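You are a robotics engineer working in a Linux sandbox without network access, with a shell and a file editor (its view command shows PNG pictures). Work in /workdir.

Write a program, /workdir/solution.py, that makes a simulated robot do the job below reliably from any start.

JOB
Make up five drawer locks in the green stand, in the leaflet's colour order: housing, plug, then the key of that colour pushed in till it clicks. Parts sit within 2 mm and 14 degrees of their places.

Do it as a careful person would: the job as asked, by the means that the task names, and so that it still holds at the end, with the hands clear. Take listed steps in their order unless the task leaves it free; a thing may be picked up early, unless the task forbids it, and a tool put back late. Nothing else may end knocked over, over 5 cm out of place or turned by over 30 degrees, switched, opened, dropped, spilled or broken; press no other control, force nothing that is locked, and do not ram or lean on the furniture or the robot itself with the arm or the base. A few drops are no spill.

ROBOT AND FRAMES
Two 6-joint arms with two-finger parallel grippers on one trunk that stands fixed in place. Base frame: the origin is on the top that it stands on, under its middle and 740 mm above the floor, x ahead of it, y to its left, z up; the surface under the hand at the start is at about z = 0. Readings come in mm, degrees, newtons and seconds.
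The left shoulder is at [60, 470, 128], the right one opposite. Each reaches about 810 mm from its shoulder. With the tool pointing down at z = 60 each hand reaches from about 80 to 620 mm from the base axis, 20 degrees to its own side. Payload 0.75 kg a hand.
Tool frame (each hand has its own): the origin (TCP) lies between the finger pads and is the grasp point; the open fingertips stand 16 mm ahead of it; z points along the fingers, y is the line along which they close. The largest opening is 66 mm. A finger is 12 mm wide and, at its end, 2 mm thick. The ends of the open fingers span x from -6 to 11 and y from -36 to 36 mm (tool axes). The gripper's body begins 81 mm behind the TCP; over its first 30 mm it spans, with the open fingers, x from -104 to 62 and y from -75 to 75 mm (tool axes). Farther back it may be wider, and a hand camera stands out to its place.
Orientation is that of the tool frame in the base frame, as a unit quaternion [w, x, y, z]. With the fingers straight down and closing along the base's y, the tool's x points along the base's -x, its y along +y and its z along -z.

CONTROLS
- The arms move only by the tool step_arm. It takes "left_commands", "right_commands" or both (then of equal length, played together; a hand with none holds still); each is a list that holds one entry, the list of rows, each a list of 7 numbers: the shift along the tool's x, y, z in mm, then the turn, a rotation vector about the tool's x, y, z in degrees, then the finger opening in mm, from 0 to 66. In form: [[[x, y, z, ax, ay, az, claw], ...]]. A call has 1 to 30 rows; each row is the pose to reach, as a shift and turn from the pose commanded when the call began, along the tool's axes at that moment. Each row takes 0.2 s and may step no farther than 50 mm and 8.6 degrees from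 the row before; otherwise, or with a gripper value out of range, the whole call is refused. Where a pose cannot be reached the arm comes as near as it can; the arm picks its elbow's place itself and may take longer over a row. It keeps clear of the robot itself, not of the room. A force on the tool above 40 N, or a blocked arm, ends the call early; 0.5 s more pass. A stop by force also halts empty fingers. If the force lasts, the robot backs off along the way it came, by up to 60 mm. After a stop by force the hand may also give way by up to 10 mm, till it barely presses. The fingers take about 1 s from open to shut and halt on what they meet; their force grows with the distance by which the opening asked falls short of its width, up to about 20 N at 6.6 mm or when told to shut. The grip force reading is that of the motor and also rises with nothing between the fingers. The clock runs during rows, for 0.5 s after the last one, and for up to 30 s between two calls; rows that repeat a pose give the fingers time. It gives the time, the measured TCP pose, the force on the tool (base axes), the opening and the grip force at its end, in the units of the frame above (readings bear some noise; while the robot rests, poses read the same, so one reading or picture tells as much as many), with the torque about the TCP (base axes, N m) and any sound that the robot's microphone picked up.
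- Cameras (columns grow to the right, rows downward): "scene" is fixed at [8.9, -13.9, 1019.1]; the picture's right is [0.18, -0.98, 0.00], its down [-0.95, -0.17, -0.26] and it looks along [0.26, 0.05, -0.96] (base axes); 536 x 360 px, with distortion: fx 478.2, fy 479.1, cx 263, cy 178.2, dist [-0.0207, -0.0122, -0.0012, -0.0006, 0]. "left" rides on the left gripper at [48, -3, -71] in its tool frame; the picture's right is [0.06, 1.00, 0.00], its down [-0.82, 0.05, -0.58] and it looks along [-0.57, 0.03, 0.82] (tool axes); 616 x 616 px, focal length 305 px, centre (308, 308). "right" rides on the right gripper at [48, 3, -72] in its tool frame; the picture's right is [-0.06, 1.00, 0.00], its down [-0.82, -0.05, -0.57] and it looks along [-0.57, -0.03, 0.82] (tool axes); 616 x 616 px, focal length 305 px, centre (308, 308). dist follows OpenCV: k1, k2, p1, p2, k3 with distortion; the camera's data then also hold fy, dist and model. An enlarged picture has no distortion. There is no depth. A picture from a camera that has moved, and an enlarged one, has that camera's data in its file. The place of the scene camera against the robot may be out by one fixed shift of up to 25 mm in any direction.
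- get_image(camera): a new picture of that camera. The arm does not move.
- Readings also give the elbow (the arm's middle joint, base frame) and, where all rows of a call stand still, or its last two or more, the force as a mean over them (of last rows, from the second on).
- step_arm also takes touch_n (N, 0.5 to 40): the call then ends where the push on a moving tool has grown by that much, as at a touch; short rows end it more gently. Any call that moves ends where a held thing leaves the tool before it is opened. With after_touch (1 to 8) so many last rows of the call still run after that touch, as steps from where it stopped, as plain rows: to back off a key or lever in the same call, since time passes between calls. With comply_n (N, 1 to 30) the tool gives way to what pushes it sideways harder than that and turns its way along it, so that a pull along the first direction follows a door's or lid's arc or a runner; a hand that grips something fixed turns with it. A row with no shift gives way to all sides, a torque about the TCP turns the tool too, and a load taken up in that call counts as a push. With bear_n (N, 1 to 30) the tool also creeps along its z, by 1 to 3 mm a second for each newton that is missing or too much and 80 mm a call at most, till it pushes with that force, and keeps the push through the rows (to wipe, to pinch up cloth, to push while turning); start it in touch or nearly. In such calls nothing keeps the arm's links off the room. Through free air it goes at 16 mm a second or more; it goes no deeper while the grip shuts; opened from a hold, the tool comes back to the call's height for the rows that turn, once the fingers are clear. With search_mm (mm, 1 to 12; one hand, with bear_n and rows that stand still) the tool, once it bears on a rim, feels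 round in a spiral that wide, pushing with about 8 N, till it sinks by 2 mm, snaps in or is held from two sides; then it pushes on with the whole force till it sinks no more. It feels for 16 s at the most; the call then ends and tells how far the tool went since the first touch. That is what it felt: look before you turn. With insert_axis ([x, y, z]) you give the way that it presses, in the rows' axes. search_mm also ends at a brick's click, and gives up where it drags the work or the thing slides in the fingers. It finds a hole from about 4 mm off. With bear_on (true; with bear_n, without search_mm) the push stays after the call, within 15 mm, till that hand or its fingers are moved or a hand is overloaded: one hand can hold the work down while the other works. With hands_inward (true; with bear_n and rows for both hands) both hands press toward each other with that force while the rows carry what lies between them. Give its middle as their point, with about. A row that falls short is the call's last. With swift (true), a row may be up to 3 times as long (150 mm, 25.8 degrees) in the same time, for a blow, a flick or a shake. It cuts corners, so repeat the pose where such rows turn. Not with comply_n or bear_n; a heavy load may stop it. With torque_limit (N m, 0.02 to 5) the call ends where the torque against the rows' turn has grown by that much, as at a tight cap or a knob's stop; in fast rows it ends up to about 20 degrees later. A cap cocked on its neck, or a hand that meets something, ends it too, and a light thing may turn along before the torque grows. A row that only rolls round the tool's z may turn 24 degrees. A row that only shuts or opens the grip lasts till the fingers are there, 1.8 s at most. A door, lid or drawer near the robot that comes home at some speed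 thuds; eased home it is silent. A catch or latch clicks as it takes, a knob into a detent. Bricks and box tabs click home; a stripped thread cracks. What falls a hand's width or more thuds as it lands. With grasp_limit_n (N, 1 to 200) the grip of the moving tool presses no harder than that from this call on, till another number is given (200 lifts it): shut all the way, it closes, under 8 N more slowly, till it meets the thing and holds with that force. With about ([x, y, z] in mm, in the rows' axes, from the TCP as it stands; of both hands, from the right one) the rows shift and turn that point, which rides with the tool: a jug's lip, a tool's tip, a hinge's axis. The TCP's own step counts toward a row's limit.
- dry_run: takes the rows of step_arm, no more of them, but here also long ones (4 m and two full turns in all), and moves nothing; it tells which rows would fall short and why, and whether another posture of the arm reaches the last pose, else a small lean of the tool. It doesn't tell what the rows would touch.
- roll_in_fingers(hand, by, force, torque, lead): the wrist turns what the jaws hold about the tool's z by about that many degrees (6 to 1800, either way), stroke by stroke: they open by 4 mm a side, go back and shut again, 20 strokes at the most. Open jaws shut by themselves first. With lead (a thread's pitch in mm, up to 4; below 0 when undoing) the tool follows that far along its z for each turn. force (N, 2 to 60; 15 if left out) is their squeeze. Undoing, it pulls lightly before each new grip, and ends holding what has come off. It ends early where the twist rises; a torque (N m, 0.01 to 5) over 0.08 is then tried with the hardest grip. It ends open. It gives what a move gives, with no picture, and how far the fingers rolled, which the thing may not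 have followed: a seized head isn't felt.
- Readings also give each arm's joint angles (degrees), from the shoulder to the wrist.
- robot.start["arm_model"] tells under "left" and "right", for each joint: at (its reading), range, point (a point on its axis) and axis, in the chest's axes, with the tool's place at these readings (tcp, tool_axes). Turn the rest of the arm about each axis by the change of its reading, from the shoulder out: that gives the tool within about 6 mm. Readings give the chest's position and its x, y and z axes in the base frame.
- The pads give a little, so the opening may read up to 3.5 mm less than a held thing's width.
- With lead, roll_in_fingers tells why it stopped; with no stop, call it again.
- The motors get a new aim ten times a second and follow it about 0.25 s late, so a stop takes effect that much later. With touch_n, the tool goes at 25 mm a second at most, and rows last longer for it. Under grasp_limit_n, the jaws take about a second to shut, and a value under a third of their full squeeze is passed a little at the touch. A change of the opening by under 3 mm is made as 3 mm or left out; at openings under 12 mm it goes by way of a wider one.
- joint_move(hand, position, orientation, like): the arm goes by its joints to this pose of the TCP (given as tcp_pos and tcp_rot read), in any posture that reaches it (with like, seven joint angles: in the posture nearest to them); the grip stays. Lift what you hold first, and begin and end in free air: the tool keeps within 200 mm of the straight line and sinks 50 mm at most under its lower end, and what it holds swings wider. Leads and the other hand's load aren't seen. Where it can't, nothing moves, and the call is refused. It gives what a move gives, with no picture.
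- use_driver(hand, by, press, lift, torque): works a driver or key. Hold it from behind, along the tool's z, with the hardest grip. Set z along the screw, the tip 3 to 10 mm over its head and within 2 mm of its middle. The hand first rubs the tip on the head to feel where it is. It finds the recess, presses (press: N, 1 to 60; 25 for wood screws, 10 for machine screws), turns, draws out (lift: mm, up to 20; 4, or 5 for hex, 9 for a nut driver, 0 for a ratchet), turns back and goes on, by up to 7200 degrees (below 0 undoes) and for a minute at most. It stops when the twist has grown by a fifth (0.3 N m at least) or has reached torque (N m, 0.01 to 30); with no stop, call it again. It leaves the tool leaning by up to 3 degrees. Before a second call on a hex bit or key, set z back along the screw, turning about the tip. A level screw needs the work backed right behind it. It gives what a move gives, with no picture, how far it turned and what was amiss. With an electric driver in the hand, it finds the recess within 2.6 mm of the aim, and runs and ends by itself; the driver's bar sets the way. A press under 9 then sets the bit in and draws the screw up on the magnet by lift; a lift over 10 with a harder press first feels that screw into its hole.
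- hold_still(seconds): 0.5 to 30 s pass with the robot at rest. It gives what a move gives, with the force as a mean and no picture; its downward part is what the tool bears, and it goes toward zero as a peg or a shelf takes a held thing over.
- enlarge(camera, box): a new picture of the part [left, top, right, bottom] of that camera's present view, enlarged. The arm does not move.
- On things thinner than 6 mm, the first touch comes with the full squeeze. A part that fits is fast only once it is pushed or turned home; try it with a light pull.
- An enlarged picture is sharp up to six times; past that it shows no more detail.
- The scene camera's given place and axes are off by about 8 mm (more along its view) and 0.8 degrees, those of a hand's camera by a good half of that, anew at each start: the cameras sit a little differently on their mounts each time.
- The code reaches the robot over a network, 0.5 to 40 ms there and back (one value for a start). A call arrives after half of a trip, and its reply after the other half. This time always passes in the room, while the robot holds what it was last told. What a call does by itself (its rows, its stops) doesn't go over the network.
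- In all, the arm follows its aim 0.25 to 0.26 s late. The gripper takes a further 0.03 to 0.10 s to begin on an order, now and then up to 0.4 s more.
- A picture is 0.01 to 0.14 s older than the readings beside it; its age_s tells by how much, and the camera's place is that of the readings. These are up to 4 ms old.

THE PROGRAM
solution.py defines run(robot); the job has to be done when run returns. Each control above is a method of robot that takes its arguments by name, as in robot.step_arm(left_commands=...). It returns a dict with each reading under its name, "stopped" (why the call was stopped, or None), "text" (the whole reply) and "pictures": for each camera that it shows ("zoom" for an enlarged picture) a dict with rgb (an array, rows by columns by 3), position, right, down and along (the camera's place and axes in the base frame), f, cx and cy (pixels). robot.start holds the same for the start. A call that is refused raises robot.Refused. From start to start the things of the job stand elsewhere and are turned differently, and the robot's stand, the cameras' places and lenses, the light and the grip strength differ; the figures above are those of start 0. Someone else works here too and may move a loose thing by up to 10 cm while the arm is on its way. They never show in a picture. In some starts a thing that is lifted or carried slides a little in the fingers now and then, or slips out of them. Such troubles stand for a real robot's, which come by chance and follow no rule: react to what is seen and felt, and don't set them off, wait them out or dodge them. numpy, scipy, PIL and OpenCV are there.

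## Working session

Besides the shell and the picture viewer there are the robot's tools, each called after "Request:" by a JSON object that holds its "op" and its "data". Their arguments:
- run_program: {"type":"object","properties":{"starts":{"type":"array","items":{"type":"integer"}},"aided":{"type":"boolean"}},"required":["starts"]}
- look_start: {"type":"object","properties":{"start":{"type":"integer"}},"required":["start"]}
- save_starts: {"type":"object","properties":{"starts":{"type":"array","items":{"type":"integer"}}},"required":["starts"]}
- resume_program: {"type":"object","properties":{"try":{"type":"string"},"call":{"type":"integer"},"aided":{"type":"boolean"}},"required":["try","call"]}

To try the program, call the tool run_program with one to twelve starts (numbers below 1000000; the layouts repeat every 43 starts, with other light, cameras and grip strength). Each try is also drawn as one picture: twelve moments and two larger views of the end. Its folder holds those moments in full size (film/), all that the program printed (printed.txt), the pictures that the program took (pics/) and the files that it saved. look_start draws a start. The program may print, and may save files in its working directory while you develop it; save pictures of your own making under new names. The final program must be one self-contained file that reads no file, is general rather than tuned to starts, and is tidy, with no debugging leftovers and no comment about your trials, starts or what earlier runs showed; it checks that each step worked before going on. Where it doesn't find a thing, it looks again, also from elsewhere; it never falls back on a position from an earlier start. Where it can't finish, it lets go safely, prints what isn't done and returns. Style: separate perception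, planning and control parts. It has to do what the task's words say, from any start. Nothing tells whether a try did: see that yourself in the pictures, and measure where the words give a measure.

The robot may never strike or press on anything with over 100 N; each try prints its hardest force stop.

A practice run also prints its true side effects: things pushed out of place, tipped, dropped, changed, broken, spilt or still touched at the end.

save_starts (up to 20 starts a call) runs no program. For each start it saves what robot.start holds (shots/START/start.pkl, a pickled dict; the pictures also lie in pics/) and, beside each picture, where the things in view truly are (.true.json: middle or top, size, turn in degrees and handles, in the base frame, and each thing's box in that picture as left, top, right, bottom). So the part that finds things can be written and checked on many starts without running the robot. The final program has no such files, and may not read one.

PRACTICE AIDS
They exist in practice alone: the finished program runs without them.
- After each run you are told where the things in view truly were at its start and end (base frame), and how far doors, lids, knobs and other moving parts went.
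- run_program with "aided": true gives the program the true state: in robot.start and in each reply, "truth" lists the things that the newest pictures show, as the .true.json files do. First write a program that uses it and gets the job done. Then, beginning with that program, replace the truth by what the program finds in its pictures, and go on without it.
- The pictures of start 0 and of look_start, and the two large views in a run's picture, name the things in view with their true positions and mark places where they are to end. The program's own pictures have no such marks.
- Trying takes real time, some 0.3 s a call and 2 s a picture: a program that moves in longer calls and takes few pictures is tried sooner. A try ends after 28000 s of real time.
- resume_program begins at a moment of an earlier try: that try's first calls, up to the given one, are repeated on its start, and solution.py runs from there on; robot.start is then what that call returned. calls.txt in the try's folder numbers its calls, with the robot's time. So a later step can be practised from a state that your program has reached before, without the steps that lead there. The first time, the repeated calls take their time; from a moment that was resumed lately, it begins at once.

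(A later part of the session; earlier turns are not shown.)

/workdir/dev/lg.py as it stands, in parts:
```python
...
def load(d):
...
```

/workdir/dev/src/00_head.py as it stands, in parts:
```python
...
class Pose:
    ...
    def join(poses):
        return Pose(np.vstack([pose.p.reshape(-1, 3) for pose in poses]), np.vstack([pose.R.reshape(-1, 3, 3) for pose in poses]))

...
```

View /workdir/view/m1.png

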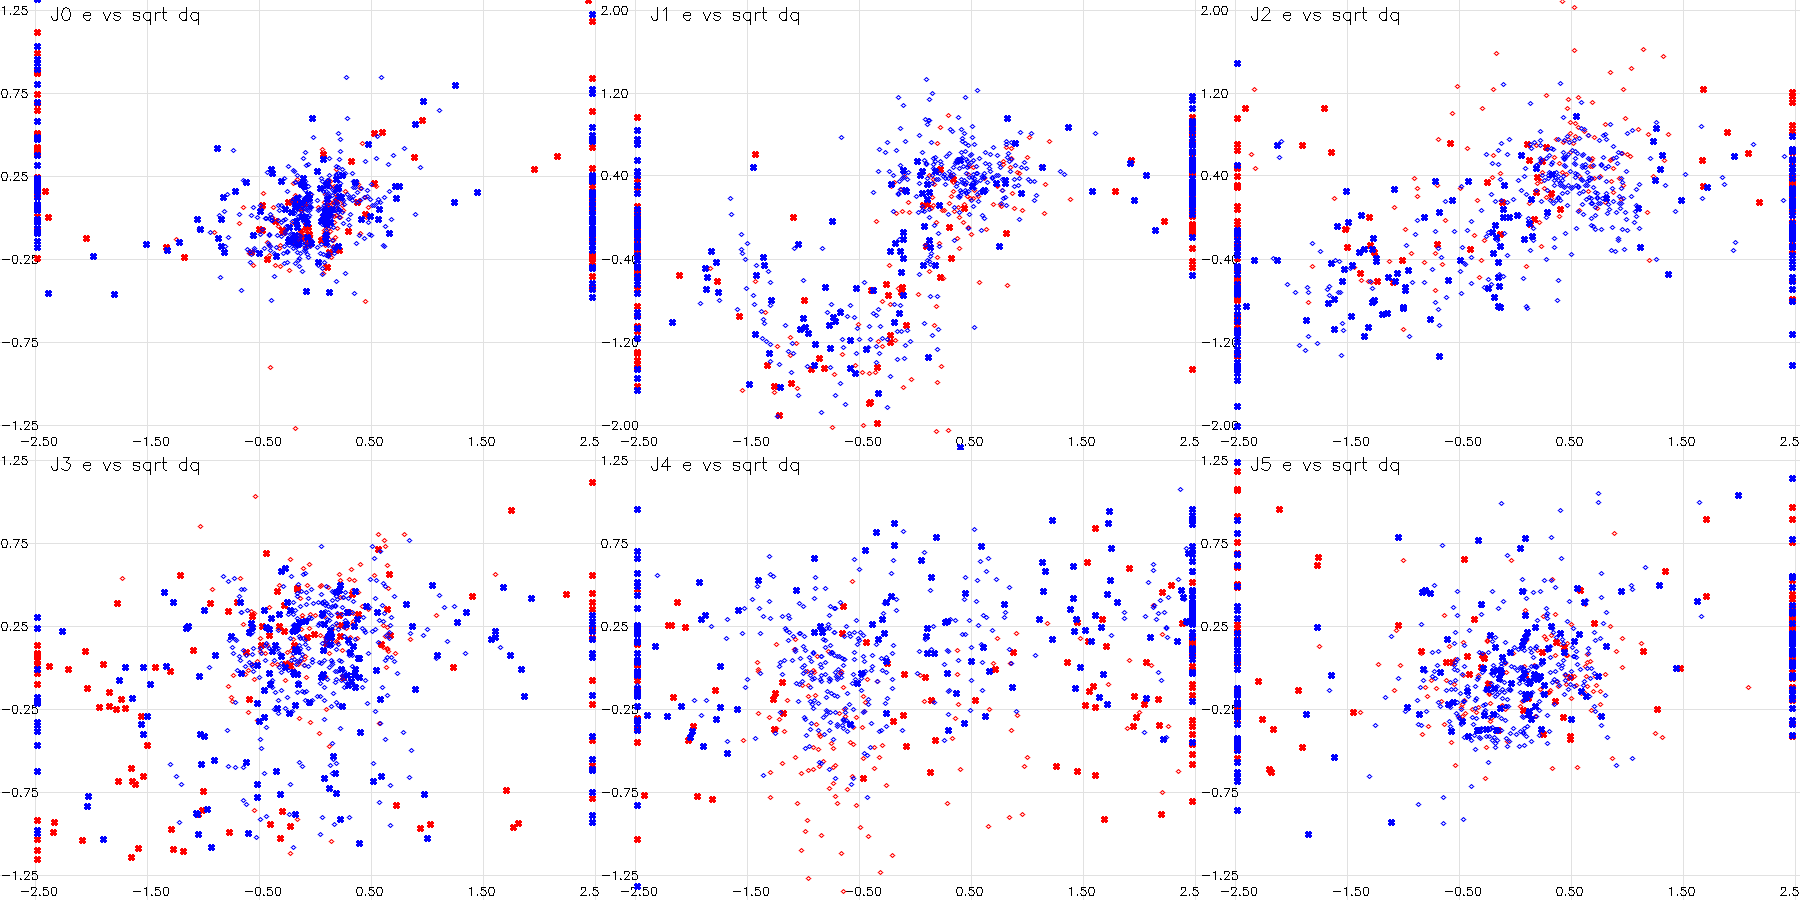

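```bash
cd /workdir; export OMP_NUM_THREADS=1 OPENBLAS_NUM_THREADS=1
python3 - <<'E'
import pickle,numpy as np
D=pickle.load(open('dev/fr.pkl','rb'))
f=lambda a:' '.join('%5.2f'%x for x in a)
for i,dc,dq,e,q,n in D['right']:
    if 1692<=i<=1785: print(i,n,'dc',f(dc),'| dq',f(dq),'| e',f(e))
E
```

```text
1695 3 dc -0.80 -1.30  4.59  1.89 -4.11 -0.58 | dq -0.69 -0.28  3.84  1.62 -4.33 -0.92 | e -0.18 -0.68  0.59  0.27 -0.23 -0.24
1700 2 dc  0.38 -0.89 -1.36 -0.00  1.47  0.40 | dq  0.23 -0.05 -0.47  0.02  1.16  0.17 | e -0.03 -1.53 -0.30  0.25  0.08 -0.01
1701 2 dc  0.00 -0.59 -0.00 -0.55 -0.54  0.05 | dq  0.03 -1.03  0.02 -0.41 -0.56  0.04 | e -0.06 -1.09 -0.32  0.10  0.09  0.01
1702 2 dc -0.21  1.72 -0.00  0.42  0.60  0.02 | dq -0.16  0.24  0.08  0.29  0.38  0.11 | e -0.10  0.39 -0.41  0.23  0.31 -0.09
1703 2 dc  0.21  0.04  1.28 -0.00 -0.81  0.11 | dq -0.02  0.02  0.83  0.03 -0.67 -0.01 | e  0.13  0.41  0.05  0.20  0.17  0.03
1705 2 dc  0.11  0.16  0.64 -0.29 -0.78  0.10 | dq  0.14  0.06  0.56 -0.43 -0.64  0.20 | e  0.09  0.51  0.13  0.33  0.03 -0.08
1707 2 dc -0.31  0.22  0.02  0.40 -0.58 -0.44 | dq -0.05 -0.01 -0.01  0.36 -0.48 -0.10 | e -0.17  0.74  0.16  0.37 -0.06 -0.42
1709 2 dc  0.02  0.22  0.01  0.03  0.45 -0.01 | dq  0.03  0.02 -0.05 -0.08  0.10  0.02 | e -0.18  0.93  0.22  0.49  0.29 -0.45
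1711 2 dc -0.01  0.20  0.41  0.11  0.03 -0.03 | dq -0.19 -0.02  0.05  0.41 -0.03 -0.26 | e -0.00  1.15  0.57  0.19  0.35 -0.21
1714 3 dc -0.01 -2.66 -2.13  0.01  1.59  0.01 | dq -0.01 -0.33 -0.57  0.01  1.35  0.03 | e -0.01 -1.18 -0.99  0.19  0.58 -0.24
1715 3 dc  0.06  1.83  0.33 -0.01 -0.08  0.21 | dq  0.01  0.38 -0.66 -0.04  0.38  0.01 | e  0.04  0.26 -0.00  0.21  0.12 -0.04
1720 2 dc -0.75 -3.32  3.84  1.48 -4.03 -1.18 | dq -0.72 -1.67  3.51  1.34 -3.62 -0.95 | e  0.01 -1.39  0.32  0.36 -0.29 -0.27
1721 2 dc  0.31 -0.20 -1.08 -0.01 -0.20  0.43 | dq  0.20 -0.42 -0.24  0.01 -0.57  0.15 | e  0.12 -1.17 -0.52  0.34  0.08  0.02
1722 2 dc  0.02  1.57  0.86 -0.39  0.61  0.01 | dq  0.03  0.04  0.08 -0.03  0.30  0.02 | e  0.11  0.36  0.26 -0.02  0.40  0.01
1723 2 dc -0.01 -0.01  0.45  0.00 -0.88 -0.37 | dq  0.05  0.16  0.21 -0.36 -0.21  0.01 | e  0.05  0.20  0.50  0.34 -0.27 -0.37
1725 2 dc -0.20 -1.45  0.53  0.37 -0.60 -0.05 | dq -0.02 -0.08  0.98  0.38 -0.80 -0.05 | e -0.14 -1.17  0.05  0.33 -0.07 -0.37
1727 2 dc -0.04  1.51  0.38 -0.02 -0.55 -0.02 | dq -0.00 -0.43  0.74  0.07 -0.98 -0.01 | e -0.18  0.77 -0.31  0.24  0.36 -0.38
1729 2 dc -0.04  0.59 -0.83 -0.35  0.47 -0.01 | dq  0.00  0.21 -0.37 -0.02  0.31  0.01 | e -0.22  1.16 -0.77 -0.09  0.53 -0.39
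1731 2 dc -0.04  0.38 -0.27 -0.06  0.17 -0.01 | dq  0.08  0.32 -0.54 -0.19  0.48 -0.02 | e -0.34  1.22 -0.50  0.05  0.22 -0.38
1734 3 dc -0.01 -2.70 -1.30 -0.00  1.70  0.43 | dq -0.50 -0.52 -0.45  0.06  1.29 -0.01 | e  0.16 -0.96 -1.34 -0.01  0.63  0.06
1735 3 dc  0.49  1.82  0.45 -0.04 -0.22  0.44 | dq  0.53  0.53 -1.16 -0.33  0.44  0.55 | e  0.11  0.33  0.27  0.27 -0.03 -0.05
1740 2 dc  0.22  0.30  1.01 -0.01 -0.81  0.12 | dq  0.26  0.16  1.07 -0.06 -0.57  0.10 | e  0.07  0.47  0.20  0.32 -0.27 -0.03
1741 2 dc -0.25 -1.61 -1.05 -0.41 -0.11 -0.02 | dq  0.00 -0.09  0.01 -0.31 -0.62  0.02 | e -0.18 -1.05 -0.86  0.21  0.24 -0.07
1742 2 dc -0.10  0.01 -0.46  0.41  0.71 -0.35 | dq -0.22  0.04 -0.50  0.44  0.64 -0.33 | e -0.07 -1.07 -0.82  0.18  0.30 -0.09
1743 2 dc -0.01  1.53  1.22  0.00 -0.64 -0.20 | dq -0.07  0.07  0.49 -0.04 -0.58  0.00 | e -0.01  0.39 -0.09  0.22  0.24 -0.30
1745 2 dc  0.20  0.21  0.42  0.16 -0.52 -0.04 | dq  0.03  0.03  0.17  0.01 -0.22  0.01 | e  0.16  0.57  0.16  0.37 -0.06 -0.35
1747 2 dc  0.02  0.22  0.01  0.04 -0.18 -0.06 | dq  0.00  0.00 -0.00 -0.00 -0.06 -0.05 | e  0.18  0.79  0.18  0.42 -0.19 -0.37
1750 3 dc -0.01 -2.12 -1.84 -0.01  1.95  0.04 | dq  0.05  0.01 -0.96  0.08  1.31 -0.18 | e  0.12 -1.35 -0.71  0.33  0.46 -0.15
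1751 3 dc -0.22  1.91  0.30  0.00 -0.11 -0.02 | dq  0.01  0.27 -0.45 -0.06  0.07  0.01 | e -0.11  0.30  0.04  0.39  0.27 -0.18
1756 2 dc -0.33 -3.19  3.44  0.84 -3.33 -0.37 | dq -0.45 -1.67  3.81  1.01 -3.31 -0.25 | e  0.02 -1.22 -0.32  0.23  0.25 -0.29
1757 2 dc  0.32 -0.11 -1.71 -0.65  0.74 -0.08 | dq  0.04 -0.26 -0.88 -0.59  0.35 -0.12 | e  0.30 -1.07 -1.15  0.17  0.64 -0.25
1758 2 dc  0.13  1.51  0.91  0.45 -0.47  0.41 | dq  0.34  0.14 -0.38  0.34  0.25  0.20 | e  0.09  0.30  0.15  0.28 -0.08 -0.04
1759 2 dc -0.43 -1.53  0.65  0.08 -0.47 -0.55 | dq -0.24  0.04  0.21  0.04 -0.48 -0.15 | e -0.10 -1.27  0.59  0.32 -0.07 -0.44
1761 2 dc -0.03 -0.13  0.60 -0.01 -0.23 -0.16 | dq -0.00 -0.10  0.91 -0.03 -0.52 -0.54 | e -0.13 -1.31  0.28  0.35  0.21 -0.06
1763 2 dc -0.03  1.68  0.21  0.03 -0.60  0.46 | dq  0.03  0.39 -0.02 -0.01 -0.01  0.41 | e -0.18 -0.01  0.51  0.38 -0.38 -0.01
1765 2 dc -0.06 -1.22  0.64  0.04 -0.92 -0.36 | dq -0.00 -0.01  0.19 -0.02 -0.73  0.08 | e -0.24 -1.23  0.97  0.45 -0.57 -0.46
1767 2 dc -0.05 -0.10  0.56  0.07 -0.31 -0.17 | dq -0.08 -0.16  0.90  0.12 -0.86 -0.20 | e -0.21 -1.17  0.62  0.40 -0.03 -0.42
1770 2 dc  0.01  1.69  0.74  0.01 -0.99 -0.04 | dq -0.01  0.18  0.83  0.03 -1.13 -0.02 | e -0.20  0.33  0.52  0.37  0.11 -0.44
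1772 2 dc  0.00  0.28  0.70  0.01 -1.11 -0.04 | dq -0.01  0.28  0.43 -0.00 -0.80 -0.06 | e -0.19  0.34  0.79  0.38 -0.20 -0.41
1774 2 dc  0.00  0.29  0.68  0.01 -0.97 -0.04 | dq -0.03  0.00  0.85  0.01 -1.07 -0.03 | e -0.15  0.63  0.62  0.39 -0.10 -0.42
1776 2 dc  0.00  0.17  0.37  0.01 -0.54 -0.02 | dq  0.01  0.17  0.43  0.00 -0.58 -0.00 | e -0.17  0.62  0.56  0.39 -0.07 -0.44
1778 2 dc  0.00  0.13  0.27  0.01 -0.40 -0.02 | dq  0.03  0.18  0.22  0.01 -0.43  0.01 | e -0.20  0.57  0.61  0.39 -0.03 -0.47
1780 2 dc  0.00  0.14  0.26  0.01 -0.40 -0.02 | dq -0.04  0.10  0.39  0.02 -0.56 -0.03 | e -0.16  0.61  0.48  0.37  0.13 -0.46
1783 2 dc  0.21 -1.05 -0.68 -0.20  0.06  0.33 | dq  0.05  0.02 -0.05  0.01  0.09  0.02 | e  0.00 -0.45 -0.15  0.16  0.10 -0.15
1784 3 dc  0.00  0.00 -0.00 -0.00  0.00  0.00 | dq  0.01  0.01 -0.31  0.02  0.40  0.01 | e -0.01 -0.46  0.16  0.14 -0.30 -0.16
1785 3 dc -0.01 -1.37 -2.02 -0.03  2.68  0.30 | dq  0.00 -0.57 -1.27  0.01  2.09 -0.05 | e -0.02 -1.26 -0.58  0.10  0.29  0.19
```

```bash
cd /workdir; wc -l dev/src/*; ls runs
```

```text
   135 dev/src/00_head.py
    60 dev/src/10_shapes.py
   285 dev/src/20_vision.py
   187 dev/src/25_models.py
   122 dev/src/27_kinds.py
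   102 dev/src/30_calib.py
   271 dev/src/35_find.py
   100 dev/src/40_kin.py
   185 dev/src/45_plan.py
   170 dev/src/50_arm.py
   184 dev/src/60_scout.py
   278 dev/src/70_job.py
  2079 total
002_start1
005_start0
006_start0
007_start0
008_start0
008_start7
009_start0
010_start17
010_start6
011_start17
011_start6
012_start1
013_start1
014_start1
015_start1
016_start13
016_start17
016_start25
016_start4
016_start6
017_start30
018_start10
018_start2
018_start23
018_start24
018_start31
018_start5
018_start6
018_start8
019_start1
019_start8
```

```bash
cd /workdir; cat dev/src/00_head.py dev/src/40_kin.py dev/src/45_plan.py
```

```text
import numpy as np
import cv2
from scipy.optimize import linear_sum_assignment
from scipy.spatial.transform import Rotation

# ---------------------------------------------------------------- geometry

EX, EY, EZ = np.eye(3)
DOWN = np.diag([-1.0, 1.0, -1.0])


def unit(v):
    v = np.asarray(v, float)
    return v / np.maximum(np.linalg.norm(v, axis=-1, keepdims=True), 1e-9)


def turn(vector):
    """Rotation matrices of rotation vectors in degrees."""
    vector = np.radians(np.asarray(vector, float))
    if vector.ndim == 1:
        return cv2.Rodrigues(vector)[0]
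    return Rotation.from_rotvec(vector.reshape(-1, 3)).as_matrix().reshape(*vector.shape, 3)


def about(axis, angles):
    return turn(np.multiply.outer(angles, axis))


def angle_about(axis, a, b):
    """The turn round an axis, in degrees, that takes the direction a to b."""
    return np.degrees(np.arctan2(np.cross(a, b) @ axis, (a * b).sum(-1) - (a @ axis) * (b @ axis)))


def apply(matrix, vector):
    return (matrix @ vector[..., None])[..., 0]


def flipped(matrix):
    return np.swapaxes(matrix, -1, -2)


def turn_of(matrix):
    """Rotation vector, in degrees, of a rotation matrix."""
    return Rotation.from_matrix(matrix).as_rotvec(degrees=True)


def wrap(angle, period=360.0):
    return (angle + period / 2) % period - period / 2


class Pose:
    """A rigid frame, or an array of them: origin p and axes R (as columns)."""

    def __init__(self, p=(0, 0, 0), R=np.eye(3)):
        self.p, self.R = np.array(p, float), np.array(R, float)
        if self.p.shape != self.R.shape[:-1]:
            self.p, self.R = self.p + 0 * self.R[..., 0], self.R + 0 * self.p[..., None]

    @staticmethod
    def join(poses):
        return Pose(np.vstack([pose.p.reshape(-1, 3) for pose in poses]), np.vstack([pose.R.reshape(-1, 3, 3) for pose in poses]))

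    def __getitem__(self, index):
        return Pose(self.p[index], self.R[index])

    def __len__(self):
        return len(self.p)

    def __bool__(self):
        return True

    def __mul__(self, other):
        return Pose(self.p + apply(self.R, other.p), self.R @ other.R)

    def __call__(self, points):
        points = np.asarray(points, float)
        return points @ flipped(self.R) + (self.p if points.ndim == 1 else self.p[..., None, :])

    def inv(self):
        return Pose(-apply(flipped(self.R), self.p), flipped(self.R))

    def shifted(self, shift):
        return Pose(self.p + shift, self.R)

    def nudged(self, step):
        """Shifted by step[:3] and turned about its origin by step[3:], in the outer axes."""
        return Pose(self.p + step[:3], turn(step[3:]) @ self.R)

    def minus(self, other):
        return np.r_[self.p - other.p, turn_of(self.R @ other.R.T)]

    @property
    def yaw(self):
        return np.degrees(np.arctan2(self.R[..., 1, 0], self.R[..., 0, 0]))


def upright(x, y, z, yaw=0.0):
    return Pose((x, y, z), about(EZ, yaw))


def orthonormal(matrix):
    u, _, vt = np.linalg.svd(matrix)
    return u @ vt



def slant(direction):
    """Degrees by which a direction departs from straight up."""
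    return np.degrees(np.arccos(np.clip(direction[..., 2], -1, 1)))


def level_grid(xs, ys):
    return np.stack([*np.meshgrid(xs, ys), np.zeros((len(ys), len(xs)))], -1).reshape(-1, 3)


def square_grid(span, step):
    return level_grid(*[np.arange(-span, span + step / 2, step)] * 2)


class Solid:
    """An obstacle: a box with these half sides, whose outline round its z axis is widened by a radius."""

    def __init__(self, pose, half, radius=0.0):
        self.pose, self.half, self.radius = pose, np.array(half, float), radius
        self.corners = pose((self.half + [radius, radius, 0]) * [(x, y, z) for x in (1, -1) for y in (1, -1) for z in (1, -1)])
        self.top = float(np.round(self.corners[:, 2].max()))

    def distance(self, points):
        out = np.abs((points - self.pose.p) @ self.pose.R) - self.half
        side = np.hypot(*np.maximum(out[:, :2], 0).T) + np.minimum(out[:, :2].max(1), 0) - self.radius
        return np.hypot(np.maximum(side, 0), np.maximum(out[:, 2], 0)) + np.minimum(np.maximum(side, out[:, 2]), 0)


def block(pose, low, high):
    return Solid(pose * Pose(np.add(low, high) / 2), np.subtract(high, low) / 2)


# ---------------------------------------------------------------- planning: kinematics and clearance

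JOINTS = [0, 1, 3, 4, 5, 6]


class Chain:
    """Kinematics of one arm, from the model that the robot gives of itself."""

    def __init__(self, start, side):
        model = start["arm_model"][side]
        chest = Pose(start["chest position"], orthonormal(np.array(start["chest axes"]).T))
        self.rest = np.array(model["at"])[JOINTS]
        self.low, self.high = np.array(model["range"])[JOINTS].T
        self.points = chest(np.array(model["point"])[JOINTS])
        self.axes = unit(np.array(model["axis"])[JOINTS] @ chest.R.T)
        self.tool = chest * Pose(model["tcp"], orthonormal(np.array(model["tool_axes"]).T))

    def links(self, q):
        """The tool's pose, the joints' axes and a point on each of them."""
        R, t, axes, points = np.eye(3), np.zeros(3), [], []
        for j in range(6):
            axes.append(R @ self.axes[j] + 0 * q[..., :1])
            points.append(R @ self.points[j] + t + 0 * q[..., :1])
            R = R @ about(self.axes[j], q[..., j] - self.rest[j])
            t = points[j] - R @ self.points[j]
        return Pose(t, R) * self.tool, np.stack(axes, -2), np.stack(points, -2)

    def pose(self, q):
        return self.links(q)[0]

    def jacobian(self, q):
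        tool, axes, points = self.links(q)
        return tool, np.vstack([np.radians(np.cross(axes, tool.p - points)).T, axes.T])

    def solve(self, goal, seed):
        """The joint angles next to a seed that give a pose, or None."""
        q = np.array(seed, float)
        for _ in range(30):
            tool, jac = self.jacobian(q)
            step = np.linalg.solve(jac.T @ jac + 1e-4 * np.eye(6), jac.T @ goal.minus(tool))
            q += step * min(1.0, 25.0 / max(np.abs(step).max(), 1e-9))
            if np.abs(step).max() < 2e-3:
                return q
        return None

    def reach(self, goals):
        """Joint angles for poses in the arm's usual posture; NaN for a pose that is out of reach."""
        axes, (_, shoulder, elbow, _, wrist, _) = self.axes, self.points
        upper, fore = elbow - shoulder, wrist - elbow
        aim = goals(self.tool.inv()(wrist)) - shoulder
        cosine = ((aim ** 2).sum(-1) - upper @ upper - fore @ fore) / (2 * np.linalg.norm(upper) * np.linalg.norm(fore))

        def bend(axis, a, b, cosine):
            now = angle_about(axis, a, b)
            return np.sign(now) * np.degrees(np.arccos(np.clip(cosine, -1, 1))) - now

        d0, d2 = angle_about(axes[0], wrist - shoulder, aim), bend(axes[2], upper, fore, cosine)
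        d1 = angle_about(axes[1], upper + about(axes[2], d2) @ fore, apply(about(axes[0], -d0), aim))
        rest = flipped(about(axes[0], d0) @ about(axes[1], d1) @ about(axes[2], d2)) @ goals.R @ self.tool.R.T
        d4 = bend(axes[4], axes[3], axes[5], rest @ axes[5] @ axes[3])
        d3 = angle_about(axes[3], about(axes[4], d4) @ axes[5], rest @ axes[5])
        d5 = angle_about(axes[5], axes[4], flipped(about(axes[3], d3) @ about(axes[4], d4)) @ rest @ axes[4])
        q = wrap(self.rest + np.stack([d0, d1, d2, d3, d4, d5], -1))
        good = (np.abs(cosine) < 1) & np.all((q > self.low + 4) & (q < self.high - 4), -1)
        return np.where(good[..., None], q, np.nan)

    def strain(self, q):
        """A cost for postures near a straight or folded elbow, a straight wrist or a joint's end."""
        shortfalls = [(q[..., 2], 50, 14), (-q[..., 2], -145, -168), (q[..., 4], 35, 14), (-np.abs(q[..., 3]), -70, -130),
                      (np.minimum(q - self.low, self.high - q).min(-1), 16, 5)]
        cost = 0.02 * np.abs(q[..., 5])
        for value, easy, worst in shortfalls:
            share = np.maximum((easy - value) / (easy - worst), 0)
            cost = cost + np.where(share < 1, 40 * share ** 2, np.inf)
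        return np.nan_to_num(cost, nan=np.inf, posinf=np.inf)


def clearance(centres, radii, solids, limit):
    """For each row of spheres, the least gap to any solid, up to a limit."""
    gaps = np.full(centres.shape[:2], float(limit))
    x, y, z = np.ascontiguousarray(np.moveaxis(centres, -1, 0), np.float32)
    for solid in solids:
        low, high, margin = solid.corners.min(0), solid.corners.max(0), np.float32(radii + limit)
        near = (z < high[2] + margin) & (x > low[0] - margin) & (x < high[0] + margin) & (y > low[1] - margin) & (y < high[1] + margin)
        rows, columns = np.nonzero(near)
        gaps[rows, columns] = np.minimum(gaps[rows, columns], solid.distance(centres[rows, columns]) - radii[columns])
    return gaps.min(1)


def arm_clearance(chain, q, spheres, solids, limit, table=0.0):
    """The least gap between the forearm or some spheres on the tool and the solids or the table, for each posture."""
    gaps = []
    for first in range(0, len(q), 1000):
        tool, _, points = chain.links(q[first:first + 1000])
        forearm = points[:, 4:5] + np.linspace(0.15, 0.9, 6)[:, None] * (points[:, 2:3] - points[:, 4:5])
        centres, radii = np.concatenate([tool(spheres[:, :3]), forearm], 1), np.r_[spheres[:, 3], [40] * 6]
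        gaps.append(np.minimum(clearance(centres, radii, solids, limit), (centres[..., 2] - radii).min(1) - table))
    return np.concatenate(gaps) if gaps else np.zeros(0)


# ---------------------------------------------------------------- planning: grasps, places and routes

PAD_DEPTH, OPENING_MARGIN, HOVER, REGRASP_COST = 5.5, 9.0, 40.0, 50.0


def grasps_of(kind):
    """Poses of the tool in a part's frame: the fingers close across its axis and may lean about that line."""
    leans = ([0, 10, 20, 28, 35, 42, 49, 56, 70, 90], [75, 90, 105], [90, 110, 124, 131, 138, 145])
    grasps = []
    for depth, lean in zip(kind.pads, leans):
        R = about(EZ, np.arange(0, 360.0, 180 if kind is KEY else 15))[:, None] @ DOWN @ about(EY, np.union1d(lean, np.negative(lean)))
        grasps.append(Pose(-depth * EZ, R) * Pose(PAD_DEPTH * EZ - FINGERTIP))
    return Pose.join(grasps)


def clear_of_floor(kind, tools, floor):
    """How far tools must rise for their open fingertips to clear a floor."""
    tips = np.vstack([finger_points(FINGER_CORNERS[:4], kind.width + OPENING_MARGIN, side) for side in (1, -1)])
    return np.maximum(floor + 1.2 - tools(tips)[..., 2].min(-1), 0)


def hold_costs(arm, kind, tools, floor, solids, most_rise):
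    """What it costs an arm to have its tool at each of these poses round a part; infinite where it can't be done."""
    lean, roll = slant(-tools.R[..., 2]), np.abs(tools.R[..., 2, 1])
    costs = np.where((lean < 59) & (roll < 0.3), 0.2 * lean + 3 * (lean / 40) ** 4 + 40 * roll, np.inf)
    usable = np.isfinite(costs)
    tools = tools[usable]
    rise = clear_of_floor(kind, tools, floor)
    tools = tools.shifted(rise[:, None] * EZ)
    codes = np.round(np.c_[tools.p, 50 * tools.R.reshape(-1, 9)] + 0.123) @ np.exp(np.arange(12))
    _, first, same = np.unique(codes, return_index=True, return_inverse=True)
    tools = tools[first]
    q = arm.chain.reach(tools)
    extra = arm.chain.strain(q) + 0.3 * arm.chain.strain(arm.chain.reach(tools.shifted(EZ * (HOVER + 5))))
    extra += np.where(rise[first] < most_rise, rise[first], np.inf)
    reached = np.isfinite(extra)
    gaps = arm_clearance(arm.chain, q[reached], hand_spheres(kind.width + OPENING_MARGIN), solids, 8.0, table=-3.0)
    extra[reached] += np.where(gaps > 0.8, 45 * (1 - gaps / 8.0) ** 2, np.inf)
    costs[usable] += extra[same]
    return costs


def squared_up(pose, across):
    """A round part's pose, rolled about its own axis till its y is as near as can be to a direction."""
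    return pose * upright(0, 0, 0, angle_about(EZ, EY, pose.R.T @ across))


def free_spots(solids, count=26):
    """Places on the table, spread over its middle, with room round them; and that room."""
    spots = level_grid(np.arange(100, 431, 10.0), np.arange(-260, 301, 10.0))
    column = spots[:, None] + np.array([5.0, 30.0, 60.0])[:, None] * EZ
    room = clearance(column, np.zeros(3), solids, 75)
    liking, chosen = np.where(room > 33, room - 0.12 * np.abs(spots[:, 1]) - 0.05 * np.abs(spots[:, 0] - 230), -np.inf), []
    while len(chosen) < count and np.isfinite(liking.max()):
        chosen.append(liking.argmax())
        liking[np.linalg.norm(spots - spots[chosen[-1]], axis=1) < 55] = -np.inf
    return spots[chosen], room[chosen]


class Plan:
    """The cheapest way of one part to its seat: directly, or set down and taken anew on the way."""

    def __init__(self, world, arms, part, lock):
        self.world, self.arms, self.part, self.kind = world, arms, part, part.kind
        self.solids = world.solids(without=part)
        self.grasps = grasps_of(self.kind)
        self.seats = world.stand * lock.seat(self.kind) * upright(0, 0, 0, np.array([0.0, 180.0]))
        self.seat_floor = STAND_TOP + {HOUSING: 0.0, PLUG: HOUSING.seat, KEY: PLUG.seat}[self.kind]
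        self.to_seat = np.array([self.seat_costs(arm, self.grasps).min(0) for arm in arms])
        self.rests = self.onward = self.to_rest = None

    def seat_costs(self, arm, grasps):
        tools = self.seats[:, None] * grasps
        lean = slant(-tools.R[..., 2])
        costs = hold_costs(arm, self.kind, tools, self.seat_floor, self.solids, 10.0)
        if self.kind is KEY:
            return costs
        return costs + np.where(lean < 37, 0.4 * lean, np.inf) + 6 * np.abs(tools.R[..., 1] @ self.world.stand.R[:, 1])

    def rest_costs(self, arm, rests, grasps):
        return hold_costs(arm, self.kind, rests[:, None] * grasps, 0.0, self.solids, 7.0 if self.kind is KEY else 4.0)

    def weigh_rests(self):
        """Finds poses on the table at which the part could wait, and what the way on from each would cost."""
        shapes = [] if self.kind is KEY else self.kind.rests["standing"][:1]
        if self.kind is KEY or not self.part.standing:
            shapes += [self.kind.rests["lying"][0] * upright(0, 0, 0, roll) for roll in (0, 180)]
        spots, room = free_spots(self.solids)
        places = Pose(spots[:, None], about(EZ, np.arange(0, 360.0, 30)))
        self.rests = Pose.join([places * shape for shape in shapes])
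        toll = REGRASP_COST + np.tile(np.repeat(0.4 * (75 - room), 12), len(shapes)) + 0.2 * slant(self.rests.R[..., 2])
        table = np.stack([self.rest_costs(arm, self.rests, self.grasps) for arm in self.arms], 1)
        seatable = ((self.rests.R[:, 2, 2] > 0.9) | (self.kind is KEY))[:, None, None]
        self.to_rest = np.full(self.to_seat.shape, np.inf)
        for _ in range(3):
            exits = np.where(seatable, np.minimum(self.to_seat, self.to_rest), self.to_rest)
            self.onward = toll + (table + exits).min((1, 2), initial=np.inf)
            self.to_rest = (table + self.onward[:, None, None]).min(0, initial=np.inf)

    def pick(self, near=None, shunned=()):
        """Cost, arm and tool pose of the best grasp; near is an arm that should keep its posture if it can."""
        pose = self.part.pose
        if self.kind is not KEY and abs(pose.R[2, 2]) < 0.5:
            pose = squared_up(pose, np.cross(EZ, pose.R[:, 2]))
        aside = np.array([0.0, -2.7, 2.7])[:, None]
        tools, floor = pose * self.grasps * Pose(aside[..., None] * EX), pose(self.kind.hull())[:, 2].min()
        floor = floor if floor > 3 else 0.0
        costs = np.array([hold_costs(arm, self.kind, tools, floor, self.solids, 7.0 if self.kind is KEY else 4.0) for arm in self.arms])
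        costs += 4 * np.abs(aside)
        for k, arm in enumerate(self.arms):
            if arm is near:
                costs[k] -= 12 * np.exp(-(np.linalg.norm(tools.R - arm.pose.R, axis=(-2, -1)) / 0.25) ** 2)
            for R in shunned:
                costs[k] += 15 * np.exp(-(np.linalg.norm(tools.R - R, axis=(-2, -1)) / 0.6) ** 2)
        to_seat = (self.to_seat if self.part.standing or self.kind is KEY else self.to_seat + np.inf)[:, None]
        if self.rests is None and (costs + to_seat).min() > costs.min() + REGRASP_COST:
            self.weigh_rests()
        costs += to_seat if self.rests is None else np.minimum(to_seat, self.to_rest[:, None])
        k, *best = np.unravel_index(costs.argmin(), costs.shape)
        tool = tools[tuple(best)]
        return costs.min(), self.arms[k], tool.shifted(EZ * clear_of_floor(self.kind, tool, floor))

    def stand_off(self, arm, tool):
        """A small level shift that keeps the open fingers farther from what stands near while they go down or up."""
        shifts = np.vstack([0 * EX, 2.5 * ring(1, 0, 8)[:, :3]])
        spheres = hand_spheres(self.kind.width + OPENING_MARGIN)
        gaps = clearance(tool.shifted(shifts + 3 * EZ)(spheres[:, :3]), spheres[:, 3], self.solids, 4.0)
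        return shifts[np.argmax(gaps - 0.2 * np.linalg.norm(shifts, axis=1) - 0.15 * np.abs(shifts @ tool.R[:, 1]))]

    def place(self, arm, held):
        """For a part held thus in the tool frame: its goal, whether that is its seat, and the held pose to use."""
        costs = self.seat_costs(arm, Pose.join([held.inv()]))[:, 0]
        options = [(costs.min(), self.seats[costs.argmin()], True, held)]
        if self.rests is None and costs.min() > REGRASP_COST + 15:
            self.weigh_rests()
        if self.rests is not None and len(self.rests):
            level = held if self.kind is KEY else squared_up(held, EY)
            standing = self.rests.R[:, 2, 2] > 0.9
            for chosen, pose in ((standing, held), (~standing, level)):
                if chosen.any():
                    rests = self.rests[chosen]
                    costs = self.rest_costs(arm, rests, Pose.join([pose.inv()]))[:, 0] + np.minimum(self.onward[chosen], 1e3)
                    options.append((costs.min(), rests[costs.argmin()], False, pose))
        return min(options, key=lambda option: option[0])


def vantage(arms, target, distance, solids, yaw=0.0, side=None, above=25.0):
    """Arm and joint angles from which a hand camera has a point in the clear band over its fingers.

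    The line of sight is as near as can be to straight down, or to the direction side; the hand's yaw near the one given.
    """
    wanted = -EZ if side is None else unit(side)
    leans = level_grid(*[np.array([-40, -28, -18, -9, 0, 9, 18, 28, 40.0])] * 2)
    yaws = np.arange(-180, 180.0, 20)
    costs = (0.7 * np.linalg.norm(leans, axis=1)[:, None] + 0.2 * np.abs(yaws)).ravel()
    options = []
    for arm in arms:
        sight = arm.eye.pose.R @ about(EX, above) @ EZ
        aimed = Rotation.align_vectors([wanted, about(EZ, yaw) @ EY], [sight, EY], [1e3, 1])[0].as_matrix()
        R = (turn(leans)[:, None] @ about(wanted, yaws) @ aimed).reshape(-1, 3, 3)
        q = arm.chain.reach(Pose(target, R) * Pose(-arm.eye.pose.p - distance * sight))
        total = costs + 0.5 * arm.chain.strain(q)
        best = [k for k in np.argsort(total)[:300] if np.isfinite(total[k])]
        free = arm_clearance(arm.chain, q[best], hand_spheres(66.0), solids, 30.0) > 25
        options += [(total[k], arm, q[k]) for k in np.array(best, int)[free][:1]]
    return min(options, key=lambda option: option[0])[1:] if options else (None, None)


def route(chain, start, end, spheres, solids):
    """Joint angles along a way between two postures, arched as little as keeps it clear."""
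    t = np.linspace(0, 1, 41)[:, None]
    best = -np.inf, None
    for back, up in ((0, 0), (3, 2), (6, 4), (12, 0), (10, 8), (20, 0), (16, 14), (30, -10), (30, 10), (45, -10)):
        path = start + t * (end - start) + np.sin(np.pi * t).clip(0) ** 0.6 * [0, -back, -up, 0, back + up, 0]
        path[1:-1] = np.clip(path[1:-1], chain.low + 4 + 8 * np.eye(6)[2], chain.high - 4)
        gaps = arm_clearance(chain, path, spheres, solids, 25.0)
        gone = np.r_[0, np.linalg.norm(np.diff(chain.pose(path).p, axis=0), axis=1).cumsum()]
        spare = (gaps - np.minimum(22, np.minimum(gaps[0] + 0.2 * gone, gaps[-1] + 0.2 * (gone[-1] - gone)))).min()
        if spare > best[0]:
            best = spare, path
        if spare > -2:
            break
    return best[1]
```

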